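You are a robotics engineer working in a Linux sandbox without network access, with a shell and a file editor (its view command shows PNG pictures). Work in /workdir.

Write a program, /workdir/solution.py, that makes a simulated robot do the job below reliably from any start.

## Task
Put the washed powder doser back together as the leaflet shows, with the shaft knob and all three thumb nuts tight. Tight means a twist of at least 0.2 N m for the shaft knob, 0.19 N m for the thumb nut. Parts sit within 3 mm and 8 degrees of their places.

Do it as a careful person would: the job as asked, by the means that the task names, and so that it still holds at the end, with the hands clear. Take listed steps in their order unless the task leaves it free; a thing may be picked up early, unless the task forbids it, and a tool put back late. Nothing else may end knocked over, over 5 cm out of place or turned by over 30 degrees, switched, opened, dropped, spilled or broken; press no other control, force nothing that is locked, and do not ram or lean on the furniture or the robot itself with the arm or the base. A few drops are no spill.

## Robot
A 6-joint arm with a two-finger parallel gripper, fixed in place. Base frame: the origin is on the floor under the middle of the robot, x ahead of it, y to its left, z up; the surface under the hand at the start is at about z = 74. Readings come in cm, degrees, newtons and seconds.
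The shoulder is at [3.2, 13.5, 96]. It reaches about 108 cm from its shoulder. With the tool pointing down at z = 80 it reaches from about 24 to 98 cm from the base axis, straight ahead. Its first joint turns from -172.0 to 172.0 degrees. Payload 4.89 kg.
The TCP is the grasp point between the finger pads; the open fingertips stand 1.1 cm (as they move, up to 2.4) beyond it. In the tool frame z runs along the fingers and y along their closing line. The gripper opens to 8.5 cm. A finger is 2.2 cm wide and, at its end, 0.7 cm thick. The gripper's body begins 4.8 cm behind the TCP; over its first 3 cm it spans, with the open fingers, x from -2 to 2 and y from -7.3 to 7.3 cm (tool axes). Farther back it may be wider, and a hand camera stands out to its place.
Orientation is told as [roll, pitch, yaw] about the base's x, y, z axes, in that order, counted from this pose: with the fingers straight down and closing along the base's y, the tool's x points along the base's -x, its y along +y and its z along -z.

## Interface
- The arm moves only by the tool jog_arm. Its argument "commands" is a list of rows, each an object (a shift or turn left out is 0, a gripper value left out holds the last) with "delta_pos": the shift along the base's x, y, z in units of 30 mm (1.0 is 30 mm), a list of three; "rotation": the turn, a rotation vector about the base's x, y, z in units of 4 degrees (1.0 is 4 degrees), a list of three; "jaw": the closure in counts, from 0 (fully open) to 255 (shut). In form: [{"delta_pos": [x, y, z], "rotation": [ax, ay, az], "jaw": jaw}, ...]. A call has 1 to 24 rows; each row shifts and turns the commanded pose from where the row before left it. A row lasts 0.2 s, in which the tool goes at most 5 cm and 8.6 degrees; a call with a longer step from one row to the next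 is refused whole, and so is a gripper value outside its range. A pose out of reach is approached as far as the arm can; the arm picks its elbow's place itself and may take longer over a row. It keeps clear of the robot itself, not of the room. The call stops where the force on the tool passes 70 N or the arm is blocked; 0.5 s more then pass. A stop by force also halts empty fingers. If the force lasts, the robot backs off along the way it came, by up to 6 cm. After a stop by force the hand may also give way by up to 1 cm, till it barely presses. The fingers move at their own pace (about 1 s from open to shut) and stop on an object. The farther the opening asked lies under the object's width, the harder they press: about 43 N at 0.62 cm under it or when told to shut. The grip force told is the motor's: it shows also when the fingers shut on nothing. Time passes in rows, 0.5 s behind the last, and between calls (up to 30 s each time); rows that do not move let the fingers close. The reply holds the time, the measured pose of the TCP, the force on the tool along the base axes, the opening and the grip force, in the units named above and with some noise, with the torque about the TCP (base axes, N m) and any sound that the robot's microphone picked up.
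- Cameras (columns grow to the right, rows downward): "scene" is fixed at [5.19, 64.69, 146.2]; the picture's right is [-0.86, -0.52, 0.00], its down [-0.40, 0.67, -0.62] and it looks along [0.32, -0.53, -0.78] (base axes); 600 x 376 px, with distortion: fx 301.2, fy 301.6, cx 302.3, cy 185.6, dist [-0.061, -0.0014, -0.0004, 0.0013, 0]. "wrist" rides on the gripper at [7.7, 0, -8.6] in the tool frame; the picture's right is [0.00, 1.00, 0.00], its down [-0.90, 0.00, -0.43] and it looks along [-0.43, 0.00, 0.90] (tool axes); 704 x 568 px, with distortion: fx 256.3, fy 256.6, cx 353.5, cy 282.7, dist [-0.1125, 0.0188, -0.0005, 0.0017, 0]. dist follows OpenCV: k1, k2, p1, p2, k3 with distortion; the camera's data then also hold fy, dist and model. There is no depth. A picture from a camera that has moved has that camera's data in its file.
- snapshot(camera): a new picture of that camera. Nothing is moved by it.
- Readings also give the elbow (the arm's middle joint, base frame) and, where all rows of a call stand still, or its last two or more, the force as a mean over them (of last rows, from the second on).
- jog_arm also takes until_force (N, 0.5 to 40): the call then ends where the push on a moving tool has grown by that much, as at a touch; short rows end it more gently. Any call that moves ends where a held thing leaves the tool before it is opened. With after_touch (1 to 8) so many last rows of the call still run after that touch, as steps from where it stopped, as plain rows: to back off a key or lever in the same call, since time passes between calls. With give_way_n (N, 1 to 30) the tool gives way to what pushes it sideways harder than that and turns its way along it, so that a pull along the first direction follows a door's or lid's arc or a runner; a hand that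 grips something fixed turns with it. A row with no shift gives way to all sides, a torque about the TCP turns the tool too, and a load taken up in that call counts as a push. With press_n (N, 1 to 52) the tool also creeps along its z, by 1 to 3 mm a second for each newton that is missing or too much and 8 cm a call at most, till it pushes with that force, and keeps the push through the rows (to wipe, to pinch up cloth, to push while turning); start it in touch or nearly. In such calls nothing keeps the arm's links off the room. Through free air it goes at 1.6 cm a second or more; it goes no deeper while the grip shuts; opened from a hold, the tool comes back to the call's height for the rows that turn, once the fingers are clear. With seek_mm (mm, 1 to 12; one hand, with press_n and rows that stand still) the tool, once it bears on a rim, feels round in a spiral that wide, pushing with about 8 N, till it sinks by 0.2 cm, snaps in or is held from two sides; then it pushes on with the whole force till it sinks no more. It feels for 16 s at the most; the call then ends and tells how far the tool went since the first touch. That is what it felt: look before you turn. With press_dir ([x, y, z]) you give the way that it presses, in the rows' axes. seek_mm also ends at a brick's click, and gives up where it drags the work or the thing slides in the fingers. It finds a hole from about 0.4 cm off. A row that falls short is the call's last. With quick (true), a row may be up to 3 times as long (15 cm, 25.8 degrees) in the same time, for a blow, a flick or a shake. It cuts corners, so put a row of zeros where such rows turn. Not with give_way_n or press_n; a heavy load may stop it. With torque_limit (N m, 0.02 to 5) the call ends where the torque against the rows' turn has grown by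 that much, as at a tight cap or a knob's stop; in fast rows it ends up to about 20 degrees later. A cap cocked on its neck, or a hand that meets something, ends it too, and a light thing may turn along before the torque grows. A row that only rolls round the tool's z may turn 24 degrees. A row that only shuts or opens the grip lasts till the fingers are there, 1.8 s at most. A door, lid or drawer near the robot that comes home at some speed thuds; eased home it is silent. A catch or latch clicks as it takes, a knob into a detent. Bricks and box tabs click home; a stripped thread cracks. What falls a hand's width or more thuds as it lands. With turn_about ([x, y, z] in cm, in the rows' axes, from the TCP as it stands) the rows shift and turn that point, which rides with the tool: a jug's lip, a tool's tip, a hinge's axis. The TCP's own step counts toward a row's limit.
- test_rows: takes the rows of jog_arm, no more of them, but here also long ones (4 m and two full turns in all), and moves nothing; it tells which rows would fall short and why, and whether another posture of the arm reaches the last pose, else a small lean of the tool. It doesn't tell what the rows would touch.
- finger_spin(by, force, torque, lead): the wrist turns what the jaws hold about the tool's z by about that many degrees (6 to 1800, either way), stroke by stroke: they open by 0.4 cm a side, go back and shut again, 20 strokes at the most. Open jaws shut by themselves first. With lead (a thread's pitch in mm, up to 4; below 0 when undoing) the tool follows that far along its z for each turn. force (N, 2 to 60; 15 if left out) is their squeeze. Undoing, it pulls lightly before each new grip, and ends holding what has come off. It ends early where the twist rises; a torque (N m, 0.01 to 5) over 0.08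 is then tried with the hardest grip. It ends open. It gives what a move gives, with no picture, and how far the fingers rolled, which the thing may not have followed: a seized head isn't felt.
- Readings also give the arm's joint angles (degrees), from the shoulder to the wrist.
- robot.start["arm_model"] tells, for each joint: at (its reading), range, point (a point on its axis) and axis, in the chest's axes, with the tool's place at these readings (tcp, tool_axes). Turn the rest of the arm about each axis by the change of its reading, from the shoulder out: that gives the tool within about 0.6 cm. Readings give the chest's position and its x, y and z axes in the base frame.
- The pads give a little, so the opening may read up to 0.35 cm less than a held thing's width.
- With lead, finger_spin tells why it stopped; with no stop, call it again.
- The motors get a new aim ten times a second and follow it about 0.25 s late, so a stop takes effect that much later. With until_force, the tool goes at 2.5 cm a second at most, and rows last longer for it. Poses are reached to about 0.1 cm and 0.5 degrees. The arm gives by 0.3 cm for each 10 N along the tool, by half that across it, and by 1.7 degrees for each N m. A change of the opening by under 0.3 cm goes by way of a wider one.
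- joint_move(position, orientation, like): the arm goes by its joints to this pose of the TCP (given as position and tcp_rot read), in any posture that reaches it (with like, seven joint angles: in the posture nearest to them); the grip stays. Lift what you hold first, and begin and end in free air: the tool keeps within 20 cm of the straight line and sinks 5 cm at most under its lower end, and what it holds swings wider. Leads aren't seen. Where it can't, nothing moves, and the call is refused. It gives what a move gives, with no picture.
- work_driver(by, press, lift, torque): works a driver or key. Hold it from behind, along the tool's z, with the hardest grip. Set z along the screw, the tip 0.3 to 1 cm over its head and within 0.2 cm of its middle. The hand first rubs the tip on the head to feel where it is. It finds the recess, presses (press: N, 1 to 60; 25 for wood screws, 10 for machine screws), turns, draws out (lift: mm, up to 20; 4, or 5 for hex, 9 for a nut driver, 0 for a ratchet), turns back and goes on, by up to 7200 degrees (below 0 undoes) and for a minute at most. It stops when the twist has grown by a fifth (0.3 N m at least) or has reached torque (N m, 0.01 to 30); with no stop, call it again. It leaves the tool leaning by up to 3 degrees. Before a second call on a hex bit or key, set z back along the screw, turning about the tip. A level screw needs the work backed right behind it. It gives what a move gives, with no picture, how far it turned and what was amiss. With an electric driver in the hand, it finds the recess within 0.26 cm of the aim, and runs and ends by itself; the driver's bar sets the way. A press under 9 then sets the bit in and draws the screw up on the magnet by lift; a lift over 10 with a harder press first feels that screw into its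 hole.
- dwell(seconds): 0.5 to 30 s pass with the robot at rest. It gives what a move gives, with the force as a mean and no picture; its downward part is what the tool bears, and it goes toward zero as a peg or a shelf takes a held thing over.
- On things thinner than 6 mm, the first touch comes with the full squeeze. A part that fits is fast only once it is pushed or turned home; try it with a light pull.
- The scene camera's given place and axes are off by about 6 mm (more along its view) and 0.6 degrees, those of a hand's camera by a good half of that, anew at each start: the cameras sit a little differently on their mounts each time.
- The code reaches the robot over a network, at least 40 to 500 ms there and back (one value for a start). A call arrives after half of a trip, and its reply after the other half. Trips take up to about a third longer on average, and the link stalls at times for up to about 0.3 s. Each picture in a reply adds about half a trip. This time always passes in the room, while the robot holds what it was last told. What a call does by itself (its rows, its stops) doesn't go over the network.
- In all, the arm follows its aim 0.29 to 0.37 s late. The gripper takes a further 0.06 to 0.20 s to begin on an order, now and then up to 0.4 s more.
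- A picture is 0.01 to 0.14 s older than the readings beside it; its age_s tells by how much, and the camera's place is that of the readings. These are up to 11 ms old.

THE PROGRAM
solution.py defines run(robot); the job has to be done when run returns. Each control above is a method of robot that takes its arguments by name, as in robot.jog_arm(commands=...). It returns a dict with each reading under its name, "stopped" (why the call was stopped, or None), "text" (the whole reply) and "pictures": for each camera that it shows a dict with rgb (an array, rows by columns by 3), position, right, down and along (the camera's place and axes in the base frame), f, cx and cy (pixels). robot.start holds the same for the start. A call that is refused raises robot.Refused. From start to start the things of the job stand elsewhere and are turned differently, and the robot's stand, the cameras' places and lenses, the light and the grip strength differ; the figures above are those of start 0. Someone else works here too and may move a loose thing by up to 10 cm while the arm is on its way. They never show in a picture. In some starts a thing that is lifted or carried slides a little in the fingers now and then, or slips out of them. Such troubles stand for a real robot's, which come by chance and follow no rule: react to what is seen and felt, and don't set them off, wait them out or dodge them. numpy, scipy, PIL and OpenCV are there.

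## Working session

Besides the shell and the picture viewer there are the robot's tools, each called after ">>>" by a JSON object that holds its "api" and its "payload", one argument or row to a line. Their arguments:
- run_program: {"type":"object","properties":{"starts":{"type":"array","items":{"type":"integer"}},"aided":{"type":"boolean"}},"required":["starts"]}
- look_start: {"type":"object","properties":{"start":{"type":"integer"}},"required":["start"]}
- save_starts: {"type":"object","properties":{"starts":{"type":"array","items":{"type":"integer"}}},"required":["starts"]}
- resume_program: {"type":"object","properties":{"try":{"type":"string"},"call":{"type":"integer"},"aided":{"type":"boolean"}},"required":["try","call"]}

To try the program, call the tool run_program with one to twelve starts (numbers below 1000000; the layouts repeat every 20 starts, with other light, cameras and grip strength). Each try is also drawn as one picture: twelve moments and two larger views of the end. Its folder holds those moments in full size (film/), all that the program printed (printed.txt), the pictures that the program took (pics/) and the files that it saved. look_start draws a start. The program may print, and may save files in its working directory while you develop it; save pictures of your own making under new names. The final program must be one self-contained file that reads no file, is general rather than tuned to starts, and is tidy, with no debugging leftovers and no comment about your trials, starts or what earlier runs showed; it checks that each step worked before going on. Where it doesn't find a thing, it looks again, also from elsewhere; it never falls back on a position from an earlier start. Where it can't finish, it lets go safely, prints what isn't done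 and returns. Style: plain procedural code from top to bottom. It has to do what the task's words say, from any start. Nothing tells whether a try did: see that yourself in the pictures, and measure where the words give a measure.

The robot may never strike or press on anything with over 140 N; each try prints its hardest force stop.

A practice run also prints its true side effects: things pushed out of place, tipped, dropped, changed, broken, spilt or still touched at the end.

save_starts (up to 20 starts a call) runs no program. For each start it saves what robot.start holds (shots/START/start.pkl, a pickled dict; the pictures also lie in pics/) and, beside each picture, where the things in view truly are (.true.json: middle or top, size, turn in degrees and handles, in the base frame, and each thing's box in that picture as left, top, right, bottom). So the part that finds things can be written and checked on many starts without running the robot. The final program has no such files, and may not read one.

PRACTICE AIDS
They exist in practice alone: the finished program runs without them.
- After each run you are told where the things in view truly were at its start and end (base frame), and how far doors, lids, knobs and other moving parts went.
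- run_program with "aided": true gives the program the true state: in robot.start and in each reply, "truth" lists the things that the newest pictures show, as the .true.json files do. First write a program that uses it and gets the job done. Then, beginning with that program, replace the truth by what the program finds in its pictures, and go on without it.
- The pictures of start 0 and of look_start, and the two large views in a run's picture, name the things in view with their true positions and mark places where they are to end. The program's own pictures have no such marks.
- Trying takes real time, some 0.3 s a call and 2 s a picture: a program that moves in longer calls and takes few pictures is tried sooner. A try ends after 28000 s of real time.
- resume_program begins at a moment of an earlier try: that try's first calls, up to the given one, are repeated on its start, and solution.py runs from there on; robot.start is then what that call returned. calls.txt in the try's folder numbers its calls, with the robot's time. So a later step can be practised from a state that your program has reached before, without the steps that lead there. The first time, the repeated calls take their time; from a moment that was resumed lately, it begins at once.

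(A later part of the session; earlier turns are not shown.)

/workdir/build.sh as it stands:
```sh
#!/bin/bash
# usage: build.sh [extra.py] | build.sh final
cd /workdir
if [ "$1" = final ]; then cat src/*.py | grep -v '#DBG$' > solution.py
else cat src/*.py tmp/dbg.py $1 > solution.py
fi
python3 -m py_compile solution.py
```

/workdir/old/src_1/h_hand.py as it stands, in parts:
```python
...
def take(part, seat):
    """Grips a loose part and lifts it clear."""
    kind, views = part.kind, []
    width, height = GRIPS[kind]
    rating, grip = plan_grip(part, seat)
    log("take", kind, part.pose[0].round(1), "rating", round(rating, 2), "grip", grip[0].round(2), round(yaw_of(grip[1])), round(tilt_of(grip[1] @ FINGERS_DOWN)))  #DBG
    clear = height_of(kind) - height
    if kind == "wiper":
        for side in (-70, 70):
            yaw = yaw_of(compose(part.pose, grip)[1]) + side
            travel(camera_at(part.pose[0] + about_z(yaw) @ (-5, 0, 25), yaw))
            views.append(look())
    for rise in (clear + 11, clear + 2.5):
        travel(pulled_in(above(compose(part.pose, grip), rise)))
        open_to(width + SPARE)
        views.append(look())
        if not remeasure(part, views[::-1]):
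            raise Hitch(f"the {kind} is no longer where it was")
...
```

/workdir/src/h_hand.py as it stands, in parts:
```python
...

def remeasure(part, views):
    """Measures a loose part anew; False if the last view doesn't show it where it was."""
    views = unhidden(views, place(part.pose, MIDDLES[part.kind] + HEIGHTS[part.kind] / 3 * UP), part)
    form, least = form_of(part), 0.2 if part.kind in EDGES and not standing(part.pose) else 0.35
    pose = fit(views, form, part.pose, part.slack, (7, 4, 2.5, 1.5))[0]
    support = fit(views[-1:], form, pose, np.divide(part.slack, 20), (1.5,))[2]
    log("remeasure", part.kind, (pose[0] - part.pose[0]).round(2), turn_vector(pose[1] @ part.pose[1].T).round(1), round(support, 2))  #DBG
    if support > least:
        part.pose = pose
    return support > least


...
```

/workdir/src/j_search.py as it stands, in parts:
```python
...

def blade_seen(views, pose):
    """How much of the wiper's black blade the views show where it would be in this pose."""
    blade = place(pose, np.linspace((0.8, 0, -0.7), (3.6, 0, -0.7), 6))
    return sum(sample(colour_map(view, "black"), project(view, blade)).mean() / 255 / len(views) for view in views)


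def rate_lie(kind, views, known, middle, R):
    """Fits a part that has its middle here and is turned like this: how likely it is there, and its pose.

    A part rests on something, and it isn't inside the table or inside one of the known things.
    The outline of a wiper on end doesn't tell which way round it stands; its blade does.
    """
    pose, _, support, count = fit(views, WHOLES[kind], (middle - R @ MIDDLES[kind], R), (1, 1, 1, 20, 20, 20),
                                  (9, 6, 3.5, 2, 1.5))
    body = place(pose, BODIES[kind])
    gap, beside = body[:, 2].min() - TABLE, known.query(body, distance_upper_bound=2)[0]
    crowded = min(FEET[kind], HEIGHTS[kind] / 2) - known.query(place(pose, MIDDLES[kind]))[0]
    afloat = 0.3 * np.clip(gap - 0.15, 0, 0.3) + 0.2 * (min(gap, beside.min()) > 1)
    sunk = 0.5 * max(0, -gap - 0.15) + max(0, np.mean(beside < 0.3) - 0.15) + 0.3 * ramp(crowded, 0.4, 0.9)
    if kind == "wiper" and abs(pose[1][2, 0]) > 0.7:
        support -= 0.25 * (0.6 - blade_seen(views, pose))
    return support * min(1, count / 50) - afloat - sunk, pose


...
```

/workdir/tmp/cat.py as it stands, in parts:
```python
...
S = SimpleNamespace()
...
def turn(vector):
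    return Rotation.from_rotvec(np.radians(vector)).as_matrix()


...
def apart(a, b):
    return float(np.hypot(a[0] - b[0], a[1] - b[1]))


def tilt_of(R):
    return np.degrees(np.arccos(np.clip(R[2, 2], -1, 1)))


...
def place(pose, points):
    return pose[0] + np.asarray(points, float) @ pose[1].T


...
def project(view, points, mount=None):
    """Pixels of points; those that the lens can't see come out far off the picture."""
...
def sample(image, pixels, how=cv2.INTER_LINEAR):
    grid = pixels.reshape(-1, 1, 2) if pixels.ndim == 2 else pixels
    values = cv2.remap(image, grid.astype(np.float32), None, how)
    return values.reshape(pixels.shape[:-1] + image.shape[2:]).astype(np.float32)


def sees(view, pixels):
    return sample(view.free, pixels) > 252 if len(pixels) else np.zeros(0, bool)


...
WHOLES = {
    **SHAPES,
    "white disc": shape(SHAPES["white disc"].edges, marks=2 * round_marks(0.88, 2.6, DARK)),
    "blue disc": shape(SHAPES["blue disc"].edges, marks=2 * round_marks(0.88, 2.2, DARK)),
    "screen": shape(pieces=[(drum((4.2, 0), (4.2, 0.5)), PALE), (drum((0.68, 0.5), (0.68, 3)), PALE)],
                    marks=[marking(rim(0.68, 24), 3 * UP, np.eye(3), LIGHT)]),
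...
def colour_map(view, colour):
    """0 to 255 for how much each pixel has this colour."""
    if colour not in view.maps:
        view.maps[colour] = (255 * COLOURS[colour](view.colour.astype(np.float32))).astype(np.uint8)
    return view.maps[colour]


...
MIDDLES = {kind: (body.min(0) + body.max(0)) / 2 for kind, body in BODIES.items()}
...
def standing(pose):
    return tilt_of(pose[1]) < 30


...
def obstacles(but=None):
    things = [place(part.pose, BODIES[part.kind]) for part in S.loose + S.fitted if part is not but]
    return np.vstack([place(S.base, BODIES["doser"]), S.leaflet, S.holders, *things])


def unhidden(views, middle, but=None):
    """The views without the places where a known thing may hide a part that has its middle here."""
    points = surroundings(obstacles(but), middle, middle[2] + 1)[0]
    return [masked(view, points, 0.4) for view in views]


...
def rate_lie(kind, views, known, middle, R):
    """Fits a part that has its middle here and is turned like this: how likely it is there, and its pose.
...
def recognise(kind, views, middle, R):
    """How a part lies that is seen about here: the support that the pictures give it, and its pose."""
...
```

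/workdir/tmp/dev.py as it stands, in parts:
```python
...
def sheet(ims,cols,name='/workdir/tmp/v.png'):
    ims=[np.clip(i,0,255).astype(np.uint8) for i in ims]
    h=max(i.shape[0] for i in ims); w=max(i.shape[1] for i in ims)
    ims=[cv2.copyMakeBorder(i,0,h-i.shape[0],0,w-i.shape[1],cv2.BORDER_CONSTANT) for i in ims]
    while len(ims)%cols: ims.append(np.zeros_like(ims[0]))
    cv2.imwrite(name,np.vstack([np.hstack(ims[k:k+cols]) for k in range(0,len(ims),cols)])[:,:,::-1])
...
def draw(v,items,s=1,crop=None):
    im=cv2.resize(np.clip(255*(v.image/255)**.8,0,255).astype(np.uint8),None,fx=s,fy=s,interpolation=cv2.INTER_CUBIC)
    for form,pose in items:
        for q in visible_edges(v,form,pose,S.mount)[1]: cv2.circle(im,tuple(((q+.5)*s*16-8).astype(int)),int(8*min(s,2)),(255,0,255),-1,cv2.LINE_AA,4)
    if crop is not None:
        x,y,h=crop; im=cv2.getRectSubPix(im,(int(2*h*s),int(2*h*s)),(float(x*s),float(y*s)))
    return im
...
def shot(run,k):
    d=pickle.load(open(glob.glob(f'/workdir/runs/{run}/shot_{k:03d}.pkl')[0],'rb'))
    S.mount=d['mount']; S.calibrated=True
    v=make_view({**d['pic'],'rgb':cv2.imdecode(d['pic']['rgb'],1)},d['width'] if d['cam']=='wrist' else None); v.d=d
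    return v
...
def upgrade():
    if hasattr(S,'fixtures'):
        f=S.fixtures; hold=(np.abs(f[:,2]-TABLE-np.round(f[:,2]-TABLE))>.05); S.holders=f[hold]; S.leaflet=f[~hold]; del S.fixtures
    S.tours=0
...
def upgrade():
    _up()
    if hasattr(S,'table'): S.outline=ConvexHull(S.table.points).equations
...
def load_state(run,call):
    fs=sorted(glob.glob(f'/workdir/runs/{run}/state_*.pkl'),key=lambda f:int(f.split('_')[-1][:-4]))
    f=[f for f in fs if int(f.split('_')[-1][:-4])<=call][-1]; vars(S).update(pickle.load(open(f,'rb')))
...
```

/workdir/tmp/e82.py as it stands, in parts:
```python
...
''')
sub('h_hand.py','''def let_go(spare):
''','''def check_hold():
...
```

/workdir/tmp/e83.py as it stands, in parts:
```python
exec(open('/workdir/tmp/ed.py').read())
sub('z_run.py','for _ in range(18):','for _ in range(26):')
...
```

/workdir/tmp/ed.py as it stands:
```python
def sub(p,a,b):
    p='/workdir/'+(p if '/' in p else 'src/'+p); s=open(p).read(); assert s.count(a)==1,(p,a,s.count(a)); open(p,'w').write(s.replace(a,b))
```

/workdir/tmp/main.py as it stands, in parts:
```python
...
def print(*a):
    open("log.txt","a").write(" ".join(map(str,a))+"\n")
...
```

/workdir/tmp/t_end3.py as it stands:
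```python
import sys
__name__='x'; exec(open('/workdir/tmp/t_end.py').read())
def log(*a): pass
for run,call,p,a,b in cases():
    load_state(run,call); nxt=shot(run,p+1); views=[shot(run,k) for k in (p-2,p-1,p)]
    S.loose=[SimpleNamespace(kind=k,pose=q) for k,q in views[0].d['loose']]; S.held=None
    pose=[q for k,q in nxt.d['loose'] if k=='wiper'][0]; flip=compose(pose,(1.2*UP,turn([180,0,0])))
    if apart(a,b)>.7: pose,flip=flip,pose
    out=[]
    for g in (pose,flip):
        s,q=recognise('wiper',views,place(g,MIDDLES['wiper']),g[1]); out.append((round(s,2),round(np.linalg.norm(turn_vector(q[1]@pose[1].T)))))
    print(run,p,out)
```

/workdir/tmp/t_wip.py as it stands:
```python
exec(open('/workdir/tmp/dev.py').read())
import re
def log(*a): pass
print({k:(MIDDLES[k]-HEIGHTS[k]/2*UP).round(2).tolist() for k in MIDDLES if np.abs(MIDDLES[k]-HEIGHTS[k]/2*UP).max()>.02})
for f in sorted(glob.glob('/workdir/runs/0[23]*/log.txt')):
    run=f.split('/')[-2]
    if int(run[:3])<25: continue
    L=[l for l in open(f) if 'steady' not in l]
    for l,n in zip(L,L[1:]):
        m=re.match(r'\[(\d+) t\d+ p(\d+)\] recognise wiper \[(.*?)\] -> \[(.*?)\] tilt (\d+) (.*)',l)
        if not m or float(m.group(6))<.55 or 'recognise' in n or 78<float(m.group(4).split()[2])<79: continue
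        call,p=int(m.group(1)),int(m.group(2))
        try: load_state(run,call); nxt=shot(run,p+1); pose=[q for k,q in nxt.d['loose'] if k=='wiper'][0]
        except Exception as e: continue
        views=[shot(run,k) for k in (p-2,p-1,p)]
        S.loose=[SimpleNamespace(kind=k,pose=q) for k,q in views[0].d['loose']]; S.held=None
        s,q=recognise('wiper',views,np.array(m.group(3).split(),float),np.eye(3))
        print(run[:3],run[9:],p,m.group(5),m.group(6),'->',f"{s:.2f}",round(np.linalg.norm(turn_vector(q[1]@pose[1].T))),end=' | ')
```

View /workdir/tmp/v.png

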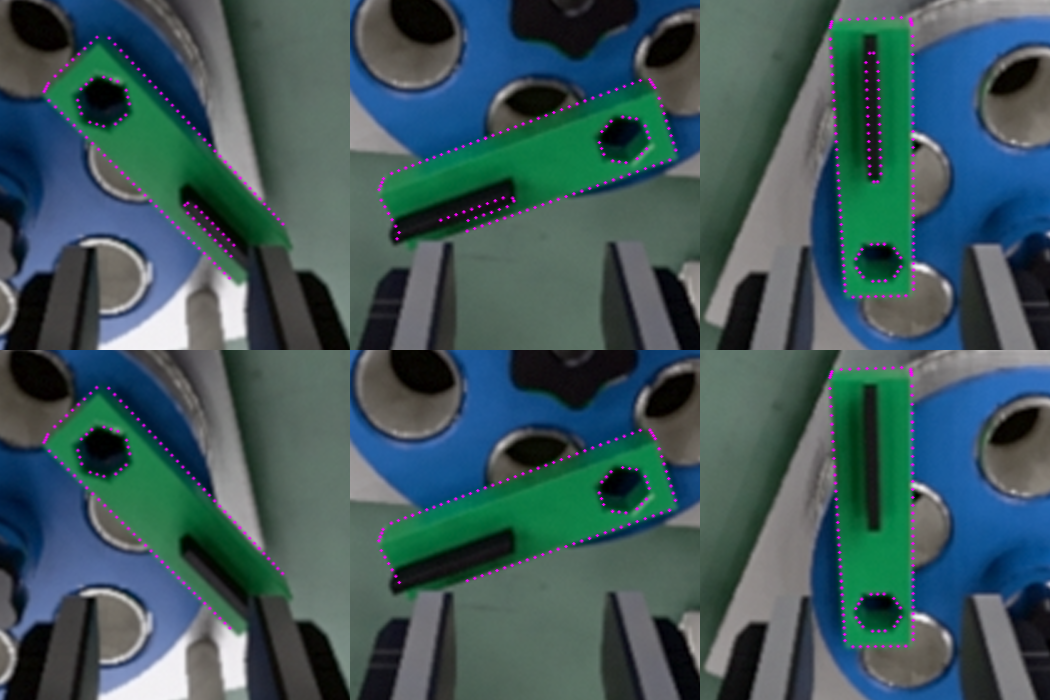

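```bash
cd /workdir && python3 - <<'E'
exec(open('tmp/ed.py').read())
sub('j_search.py','''def blade_seen(views, pose):
    """How much of the wiper's black blade the views show where it would be in this pose."""
    blade = place(pose, np.linspace((0.8, 0, -0.7), (3.6, 0, -0.7), 6))
    return sum(sample(colour_map(view, "black"), project(view, blade)).mean() / 255 / len(views) for view in views)


''','')
sub('j_search.py','''    if kind == "wiper" and abs(pose[1][2, 0]) > 0.7:
        support -= 0.25 * (0.6 - blade_seen(views, pose))
''','''    if kind == "wiper":
        support += 0.2 * blade_sign(views, pose)
''')
sub('j_search.py','''    The outline of a wiper on end doesn't tell which way round it stands; its blade does.
''','')
sub('h_hand.py','''def remeasure(part, views):''','''def blade_sign(views, pose):
    """Up to 1 where the wiper's black blade is seen on the side that this pose has it, down to -1 on the other."""
    points, total = place(pose, [(x, 0, z) for z in (-0.7, 1.9) for x in np.linspace(0.8, 3.6, 6)]), 0
    for view in views:
        pixels = project(view, points)
        black = sample(colour_map(view, "black"), pixels) / 255 * sees(view, pixels)
        total += (black[:6].mean() - black[6:].mean()) / len(views)
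    return total


def remeasure(part, views):''')
E
cat > tmp/t_w3.py <<'E'
exec(open('/workdir/tmp/dev.py').read())
import re
R={}
for f in sorted(glob.glob('/workdir/runs/0[23]*/log.txt')):
    run=f.split('/')[-2]
    if int(run[:3])<25: continue
    L=[l for l in open(f) if 'steady' not in l]
    for l,n in zip(L,L[1:]):
        m=re.match(r'\[(\d+) t\d+ p(\d+)\] remeasure wiper',l)
        if not m or '] down' not in n: continue
        p=int(m.group(2)); views=[shot(run,k) for k in (p-1,p)]
        pose=[q for k,q in views[1].d['loose'] if k=='wiper'][0]
        def own(vs,z):
            return np.mean([sample(colour_map(v,'black'),project(v,P))/255*sees(v,project(v,P)) for v in vs for P in [place(pose,np.linspace((.8,0,z),(3.6,0,z),6))]])
        R.setdefault(int(round(tilt_of(pose[1])/90)),[]).append((blade_sign(views[:1],pose),blade_sign(views,pose),own(views,-.7),own(views,1.9)))
for k,v in R.items(): v=np.array(v); print(k,len(v),'min',v.min(0),'med',np.median(v,0),'max',v.max(0))
E
python3 tmp/t_w3.py;  python3 tmp/t_end3.py | sed 's/np.float64//g' | tr '\n' ' '; python3 tmp/t_wip.py
```

```text
0 62 min [ 0.    -0.069  0.     0.   ] med [0. 0. 0. 0.] max [0.    0.    0.    0.069]
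1 17 min [-0.727 -0.863  0.     0.   ] med [0.    0.    0.75  0.244] max [1. 1. 1. 1.]
2 9 min [0.    0.    0.778 0.   ] med [0.164 0.165 0.989 0.683] max [1. 1. 1. 1.]
027_start108 157 [((0.96), 0), ((0.95), 0)] 029_start1208 105 [((1.02), 0), ((1.03), 0)] 029_start1208 140 [((1.04), 0), ((1.03), 0)] 032_start4 55 [((1.01), 0), ((1.0), 0)] 036_start3008 62 [((0.97), 0), ((0.98), 0)] 036_start3008 87 [((1.08), 0), ((1.07), 0)] 036_start3008 103 [((0.98), 0), ((1.0), 1)] 036_start3008 127 [((0.93), 0), ((0.92), 0)] 036_start3008 143 [((0.99), 0), ((0.98), 0)] {'wiper': [0.0, 0.0, -0.6]}
027 108 25 0 0.65 -> 0.78 180 | 027 108 141 180 0.63 -> 0.71 0 | 027 108 149 180 0.81 -> 0.97 0 | 027 108 165 13 0.94 -> 0.94 0 | 028 112 26 13 0.86 -> 0.84 2 | 029 1208 81 48 0.73 -> 0.81 0 | 029 1208 89 89 0.68 -> 0.85 180 | 029 1208 97 85 0.65 -> 0.86 0 | 029 1208 113 13 0.85 -> 0.84 0 | 029 1208 124 90 0.73 -> 0.83 0 | 029 1208 132 90 0.75 -> 0.81 0 | 029 1208 148 13 0.88 -> 0.89 0 | 032 0 25 13 0.87 -> 0.88 0 | 032 4 25 47 0.74 -> 0.75 0 | 032 4 36 180 0.81 -> 0.92 0 | 032 4 47 179 0.87 -> 0.95 0 | 032 4 63 13 0.77 -> 0.78 0 | 033 2015 100 1 0.75 -> 0.77 0 | 033 2018 79 13 0.95 -> 0.95 0 | 036 3008 79 180 0.84 -> 1.02 0 | 036 3008 95 180 0.87 -> 1.07 0 | 036 3008 111 180 0.85 -> 1.04 0 | 036 3008 119 180 0.86 -> 0.99 0 | 036 3008 135 179 0.8 -> 0.95 1 | 036 3008 151 13 0.97 -> 0.97 0 | 
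```

```bash
cd /workdir && cat > tmp/t_w2.py <<'E'
exec(open('/workdir/tmp/dev.py').read())
import re
ims=[]
for run,p in (('027_start108',25),('029_start1208',89)):
    l=[l for l in open(f'/workdir/runs/{run}/log.txt') if f' p{p}] recognise' in l][-1]; print(l)
    m=re.match(r'\[(\d+) t\d+ p(\d+)\] recognise wiper \[(.*?)\] -> \[(.*?)\] tilt (\d+) (.*)',l)
    load_state(run,int(m.group(1))); nxt=shot(run,p+1); pose=[q for k,q in nxt.d['loose'] if k=='wiper'][0]
    views=[shot(run,k) for k in (p-2,p-1,p)]
    S.loose=[SimpleNamespace(kind=k,pose=q) for k,q in views[0].d['loose']]; S.held=None
    s,q=recognise('wiper',views,np.array(m.group(3).split(),float),np.eye(3))
    print(blade_sign(views,pose),blade_sign(views,q))
    ims+=[draw(v,[(WHOLES['wiper'],q)],2.5,(*project(v,pose[0][None])[0],70)) for v in views]
sheet(ims,3)
E
python3 tmp/t_w2.py; grep "wiper" runs/027_start108/log.txt | grep -v "recognise\|remeasure" | cut -c1-130 | head -12
```

```text
[61 t178 p25] recognise wiper [ 26.1 -38.9  75. ] -> [ 26.  -38.9  74.9] tilt 0 0.65

recognise wiper [ 26.1 -38.9  75. ] -> [ 26.  -38.9  76.1] tilt 179 0.78
-0.9444444 0.9444444
[322 t732 p89] recognise wiper [ 18.4 -75.   75.2] -> [ 18.3 -74.9  75.2] tilt 89 0.68

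recognise wiper [ 18.4 -75.   75.2] -> [ 18.3 -74.9  75.2] tilt 87 0.85
0.7921569 1.0
[29 t61 p14] prospect wiper -inf 0.53
[29 t61 p14] take wiper [ 33.5 -45.1  75.3] tilt 84 grip [-2.73  2.15  0.82] 1.42 lean 31
[388 t999 p108] plan wiper 1.19
[388 t999 p108] take wiper [ 26.  -38.9  74.9] tilt 0 grip [-1.    0.    2.66] 2.2 lean 0
[396 t1020 p111] HITCH wiper it isn't where it was [ 26.2 -37.9  88.5] 3.04
[424 t1125 p123] missed {'wiper': 1}
[442 t1172 p132] missed {'wiper': 1}
[448 t1197 p135] comb wiper 0.68 [ 47.1 -42.2  86.1] 79
[455 t1246 p138] comb wiper 0.58 [ 52.6 -39.1  83.3] 1
[462 t1277 p141] plan wiper -inf
[462 t1277 p141] take wiper [ 52.6 -39.1  84.5] tilt 180 grip [ 3.3   0.01 -2.02] 2.22 lean 0
[479 t1332 p146] laid wiper [ 69.  -15.   75.2] tilt 180 [ 0.06 -0.05  0.37] 2.19
```

View /workdir/tmp/v.png

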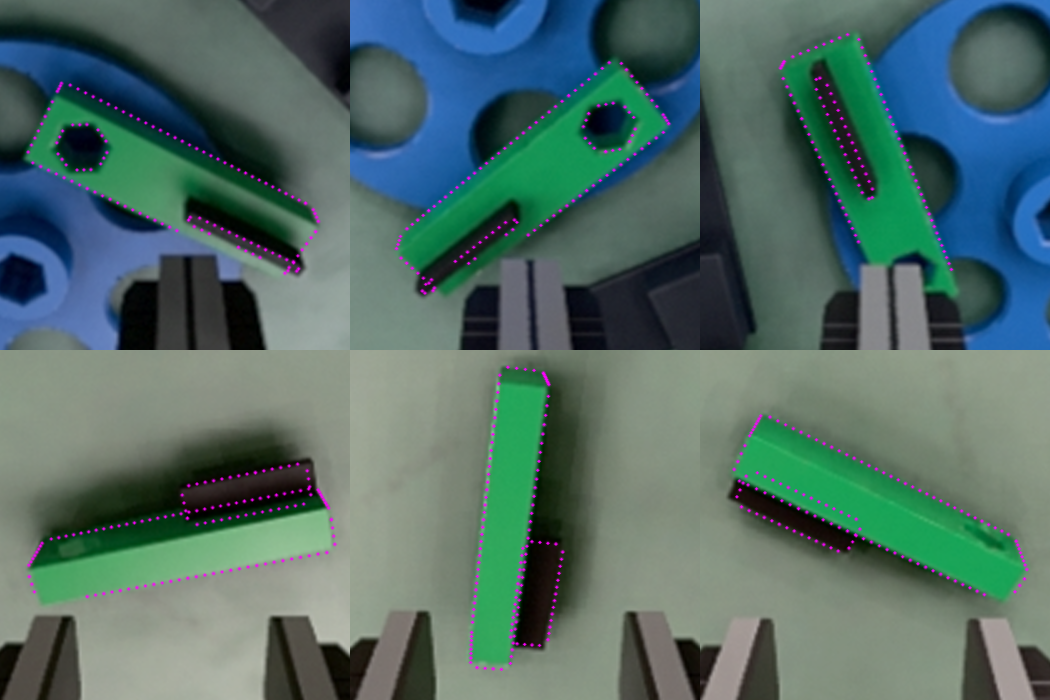

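```bash
cd /workdir && python3 - <<'E'
exec(open('tmp/ed.py').read())
s=open('src/h_hand.py').read()
a=s.index('def blade_sign'); b=s.index('def remeasure')
sub('h_hand.py',s[a:b],'''def blade_seen(views, pose):
    """How much black the views show where the blade of a wiper in this pose is, and how much over its back."""
    points, total = place(pose, [(x, 0, z) for z in (-0.7, 1.9) for x in np.linspace(0.8, 3.6, 6)]), np.zeros(12)
    for view in views:
        pixels = project(view, points)
        total += sample(colour_map(view, "black"), pixels) / 255 * sees(view, pixels) / len(views)
    return total[:6].mean(), total[6:].mean()


''')
sub('h_hand.py','''    if support > least:
        part.pose = pose
    return support > least
''','''    if support < least or part.kind == "wiper" and standing(pose) and blade_seen(views, pose)[1] > 0.5:
        return False
    part.pose = pose
    return True
''')
sub('h_hand.py','''False if the last view doesn't show it where it was."""''','''False if the last view doesn't show it where and how it was."""''')
sub('j_search.py','''        support += 0.2 * blade_sign(views, pose)
''','''        blade, back = blade_seen(views, pose)
        support += 0.2 * (blade - back) - 0.1 * (tilt_of(pose[1]) > 60)
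''')
sub('j_search.py','''    A part rests on something, and it isn't inside the table or inside one of the known things.
''','''    A part rests on something, and it isn't inside the table or inside one of the known things.
    Only its blade tells which way round the wiper is.
''')
E
python3 tmp/t_end3.py | sed 's/np.float64//g;s/[()]//g;s/_start/ /' | tr '\n' ' '; python3 tmp/t_wip.py; cat tmp/x_flip.py | head -40
```

```text
027 108 157 [0.86, 0, 0.85, 0] 029 1208 105 [0.92, 0, 0.93, 0] 029 1208 140 [0.94, 0, 0.93, 0] 032 4 55 [0.91, 0, 0.9, 0] 036 3008 62 [0.87, 0, 0.88, 0] 036 3008 87 [0.98, 0, 0.97, 0] 036 3008 103 [0.88, 0, 0.9, 1] 036 3008 127 [0.83, 0, 0.82, 0] 036 3008 143 [0.89, 0, 0.88, 0] {'wiper': [0.0, 0.0, -0.6]}
027 108 25 0 0.65 -> 0.68 180 | 027 108 141 180 0.63 -> 0.61 0 | 027 108 149 180 0.81 -> 0.87 0 | 027 108 165 13 0.94 -> 0.94 0 | 028 112 26 13 0.86 -> 0.84 2 | 029 1208 81 48 0.73 -> 0.81 0 | 029 1208 89 89 0.68 -> 0.75 180 | 029 1208 97 85 0.65 -> 0.76 0 | 029 1208 113 13 0.85 -> 0.84 0 | 029 1208 124 90 0.73 -> 0.73 0 | 029 1208 132 90 0.75 -> 0.71 0 | 029 1208 148 13 0.88 -> 0.89 0 | 032 0 25 13 0.87 -> 0.88 0 | 032 4 25 47 0.74 -> 0.75 0 | 032 4 36 180 0.81 -> 0.82 0 | 032 4 47 179 0.87 -> 0.85 0 | 032 4 63 13 0.77 -> 0.78 0 | 033 2015 100 1 0.75 -> 0.77 0 | 033 2018 79 13 0.95 -> 0.95 0 | 036 3008 79 180 0.84 -> 0.92 0 | 036 3008 95 180 0.87 -> 0.97 0 | 036 3008 111 180 0.85 -> 0.94 0 | 036 3008 119 180 0.86 -> 0.89 0 | 036 3008 135 179 0.8 -> 0.85 1 | 036 3008 151 13 0.97 -> 0.97 0 | def toss(kind, rng):
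    parts = [p for p in S.loose if p.kind == kind and standing(p.pose)]
    if not parts: return None
    part = parts[rng.integers(len(parts))]
    rating, grip = best_of(ranked(part, upright_grips(kind, (50,)), obstacles(part)))
    if rating < -0.4: log("no flip grip", kind, rating); return None
    take(part, grip)
    pts = obstacles()
    lean = {"hopper": -75}.get(kind, -80)
    opts = []
    for spot, off in product(free_spots(pts, S.base[0]), range(0, 360, 30)):
        yaw = heading(spot - S.pivot) + off
        tool = spot + (22 if kind!="hopper" else 13) * UP, tool_axes(yaw, lean)
        if reachable(*tool) and reachable(*above(tool, 12)):
            c = clearance(tool, gripper_boxes(0, 5), surroundings(pts, spot))
            if c > 1 and tool[1][:2,2] @ unit(spot-S.pivot)[:2] > -0.1: opts.append((0.2*rng.random() + min(12,cKDTree(pts[:,:2]).query(spot[:2])[0])+0.05*on_table(spot), tool))
    _, tool = best_of(opts); spot = tool and tool[0]
    if tool is None: S.focus=S.p; log("no flip pose"); free_hand(); return None
    travel(above(tool, 8)); 
    low = tool
    while clearance(above(low,-1), gripper_boxes(0, 5), surroundings(pts, spot)) > 1 and low[0][2]-hang(low[1])>TABLE+2: low = above(low,-1)
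    go(low)
    jog([jaw_row(S.width + 2.5)] + [row()] * 2); move(backed(S.aim, 7))
    S.held = None; S.focus = np.r_[S.p[:2], TABLE]
    log("TOSSED", kind, S.p.round(1))
    go(pulled_in(above(S.aim, 14)))
    return part
```

```bash
cd /workdir && cat > tmp/t_flip.py <<'E'
exec(open('/workdir/tmp/dev.py').read())
import re
def log(*a): pass
R={}
for f in sorted(glob.glob('/workdir/runs/0[23]*/log.txt')):
    run=f.split('/')[-2]
    if int(run[:3])<22: continue
    L=[l for l in open(f) if 'steady' not in l]
    for l,n in zip(L,L[1:]):
        m=re.match(r'\[(\d+) t\d+ p(\d+)\] recognise (nut|knob|white disc|blue disc|screen|lid|hopper) \[(.*?)\] -> \[(.*?)\] tilt (\d+) (.*)',l)
        if not m or float(m.group(7))<.55 or 'recognise' in n: continue
        call,p,kind=int(m.group(1)),int(m.group(2)),m.group(3); b=np.array(m.group(5).split(),float)
        try:
            load_state(run,call); upgrade(); nxt=shot(run,p+1); pose=[q for k,q in nxt.d['loose'] if k==kind and apart(place(q,MIDDLES[kind]),b)<1][0]
            views=[shot(run,k) for k in (p-2,p-1,p)]
        except Exception as e: continue
        S.loose=[SimpleNamespace(kind=k,pose=q) for k,q in views[0].d['loose']]; S.held=None
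        views=unhidden(views,b); known=cKDTree(obstacles())
        a,_=rate_lie(kind,views,known,b,pose[1]); c,q=rate_lie(kind,views,known,b,pose[1]@turn([180,0,0]))
        R.setdefault(kind,[]).append((round(a-c,2),round(a,2),int(m.group(6)),run[:3]+'/'+run[9:],p))
for k,v in R.items(): print(k,len(v),str(sorted(v)[:7]).replace('np.float64',''))
E
python3 tmp/t_flip.py | tr -d "()'"
```

```text
nut 28 [0.15, 0.79, 2, 033/2013, 89, 0.16, 0.81, 2, 036/3010, 126, 0.17, 0.75, 1, 036/3006, 153, 0.17, 0.77, 1, 036/3002, 26, 0.17, 0.79, 2, 027/102, 26, 0.17, 0.81, 3, 029/1214, 107, 0.17, 0.85, 1, 029/1202, 29]
blue disc 3 [0.63, 0.91, 0, 035/2012, 205, 0.65, 0.93, 0, 022/14, 26, 0.67, 0.93, 0, 035/2014, 189]
screen 19 [0.2, 0.74, 143, 026/8, 41, 0.22, 0.71, 143, 026/8, 32, 0.23, 0.71, 142, 026/8, 65, 0.24, 0.71, 143, 026/8, 74, 0.25, 0.77, 143, 026/8, 83, 0.67, 0.76, 143, 026/8, 56, 0.91, 0.8, 1, 036/3006, 180]
lid 9 [0.32, 0.93, 180, 022/2, 23, 0.41, 0.81, 152, 026/0, 23, 0.54, 0.94, 179, 025/8, 32, 0.6, 0.82, 0, 024/11, 31, 0.61, 0.83, 1, 026/8, 23, 0.64, 0.84, 1, 026/0, 48, 0.64, 0.85, 0, 024/12, 26]
knob 16 [0.46, 0.78, 0, 036/3003, 68, 0.47, 0.8, 0, 032/8, 40, 0.48, 0.85, 0, 029/1202, 116, 0.5, 0.87, 3, 027/106, 20, 0.51, 0.79, 1, 027/108, 104, 0.51, 0.85, 179, 032/4, 112, 0.55, 0.79, 2, 032/0, 70]
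hopper 7 [0.53, 0.87, 0, 035/2012, 101, 0.62, 0.8, 0, 027/105, 49, 0.78, 0.89, 0, 036/3006, 166, 0.9, 0.92, 0, 028/118, 145, 1.57, 0.69, 67, 032/0, 46, 1.72, 0.7, 65, 028/118, 137, 2.0, 0.74, 66, 028/118, 129]
white disc 7 [0.78, 0.91, 0, 033/2012, 28, 0.8, 0.9, 0, 030/101, 22, 0.8, 0.9, 0, 033/2018, 22, 0.81, 0.84, 0, 027/111, 22, 0.82, 0.88, 0, 035/2024, 22, 0.82, 0.89, 0, 029/1208, 22, 0.85, 0.91, 0, 033/2014, 22]
```

```bash
cd /workdir && ./build.sh final && python3 tmp/lint.py; wc -l solution.py; grep -n "DBG\|open(\|pickle" solution.py | head; diff old/final_c.py solution.py
```

```text
attrs never read set()
unused top ['run']
undefined {'hitch', 'fault'}
long [] 2125
['    pale, table, light = pale_colour(colour), table_colour(colour), np.log(colour.sum(-1) + 30)', '    light = np.log(colour[..., 0] + colour[..., 2] + 30)']
2125 solution.py
1442a1443,1451
> def blade_seen(views, pose):
>     """How much black the views show where the blade of a wiper in this pose is, and how much over its back."""
>     points, total = place(pose, [(x, 0, z) for z in (-0.7, 1.9) for x in np.linspace(0.8, 3.6, 6)]), np.zeros(12)
>     for view in views:
>         pixels = project(view, points)
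>         total += sample(colour_map(view, "black"), pixels) / 255 * sees(view, pixels) / len(views)
>     return total[:6].mean(), total[6:].mean()
> 
> 
1444c1453
<     """Measures a loose part anew; False if the last view doesn't show it where it was."""
---
>     """Measures a loose part anew; False if the last view doesn't show it where and how it was."""
1449,1451c1458,1461
<     if support > least:
<         part.pose = pose
<     return support > least
---
>     if support < least or part.kind == "wiper" and standing(pose) and blade_seen(views, pose)[1] > 0.5:
>         return False
>     part.pose = pose
>     return True
1610a1621
>     Only its blade tells which way round the wiper is.
1618a1630,1632
>     if kind == "wiper":
>         blade, back = blade_seen(views, pose)
>         support += 0.2 * (blade - back) - 0.1 * (tilt_of(pose[1]) > 60)
1625c1639
<     known = cKDTree(obstacles())
---
>     known, axis = cKDTree(obstacles()), HEIGHTS[kind] / 2 * UP
1630c1644,1645
<         options.append(rate_lie(kind, views, known, place(pose, MIDDLES[kind]), pose[1] @ turn(roll)))
---
>         rolled = place(pose, axis + turn(roll) @ (MIDDLES[kind] - axis))
>         options.append(rate_lie(kind, views, known, rolled, pose[1] @ turn(roll)))
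```

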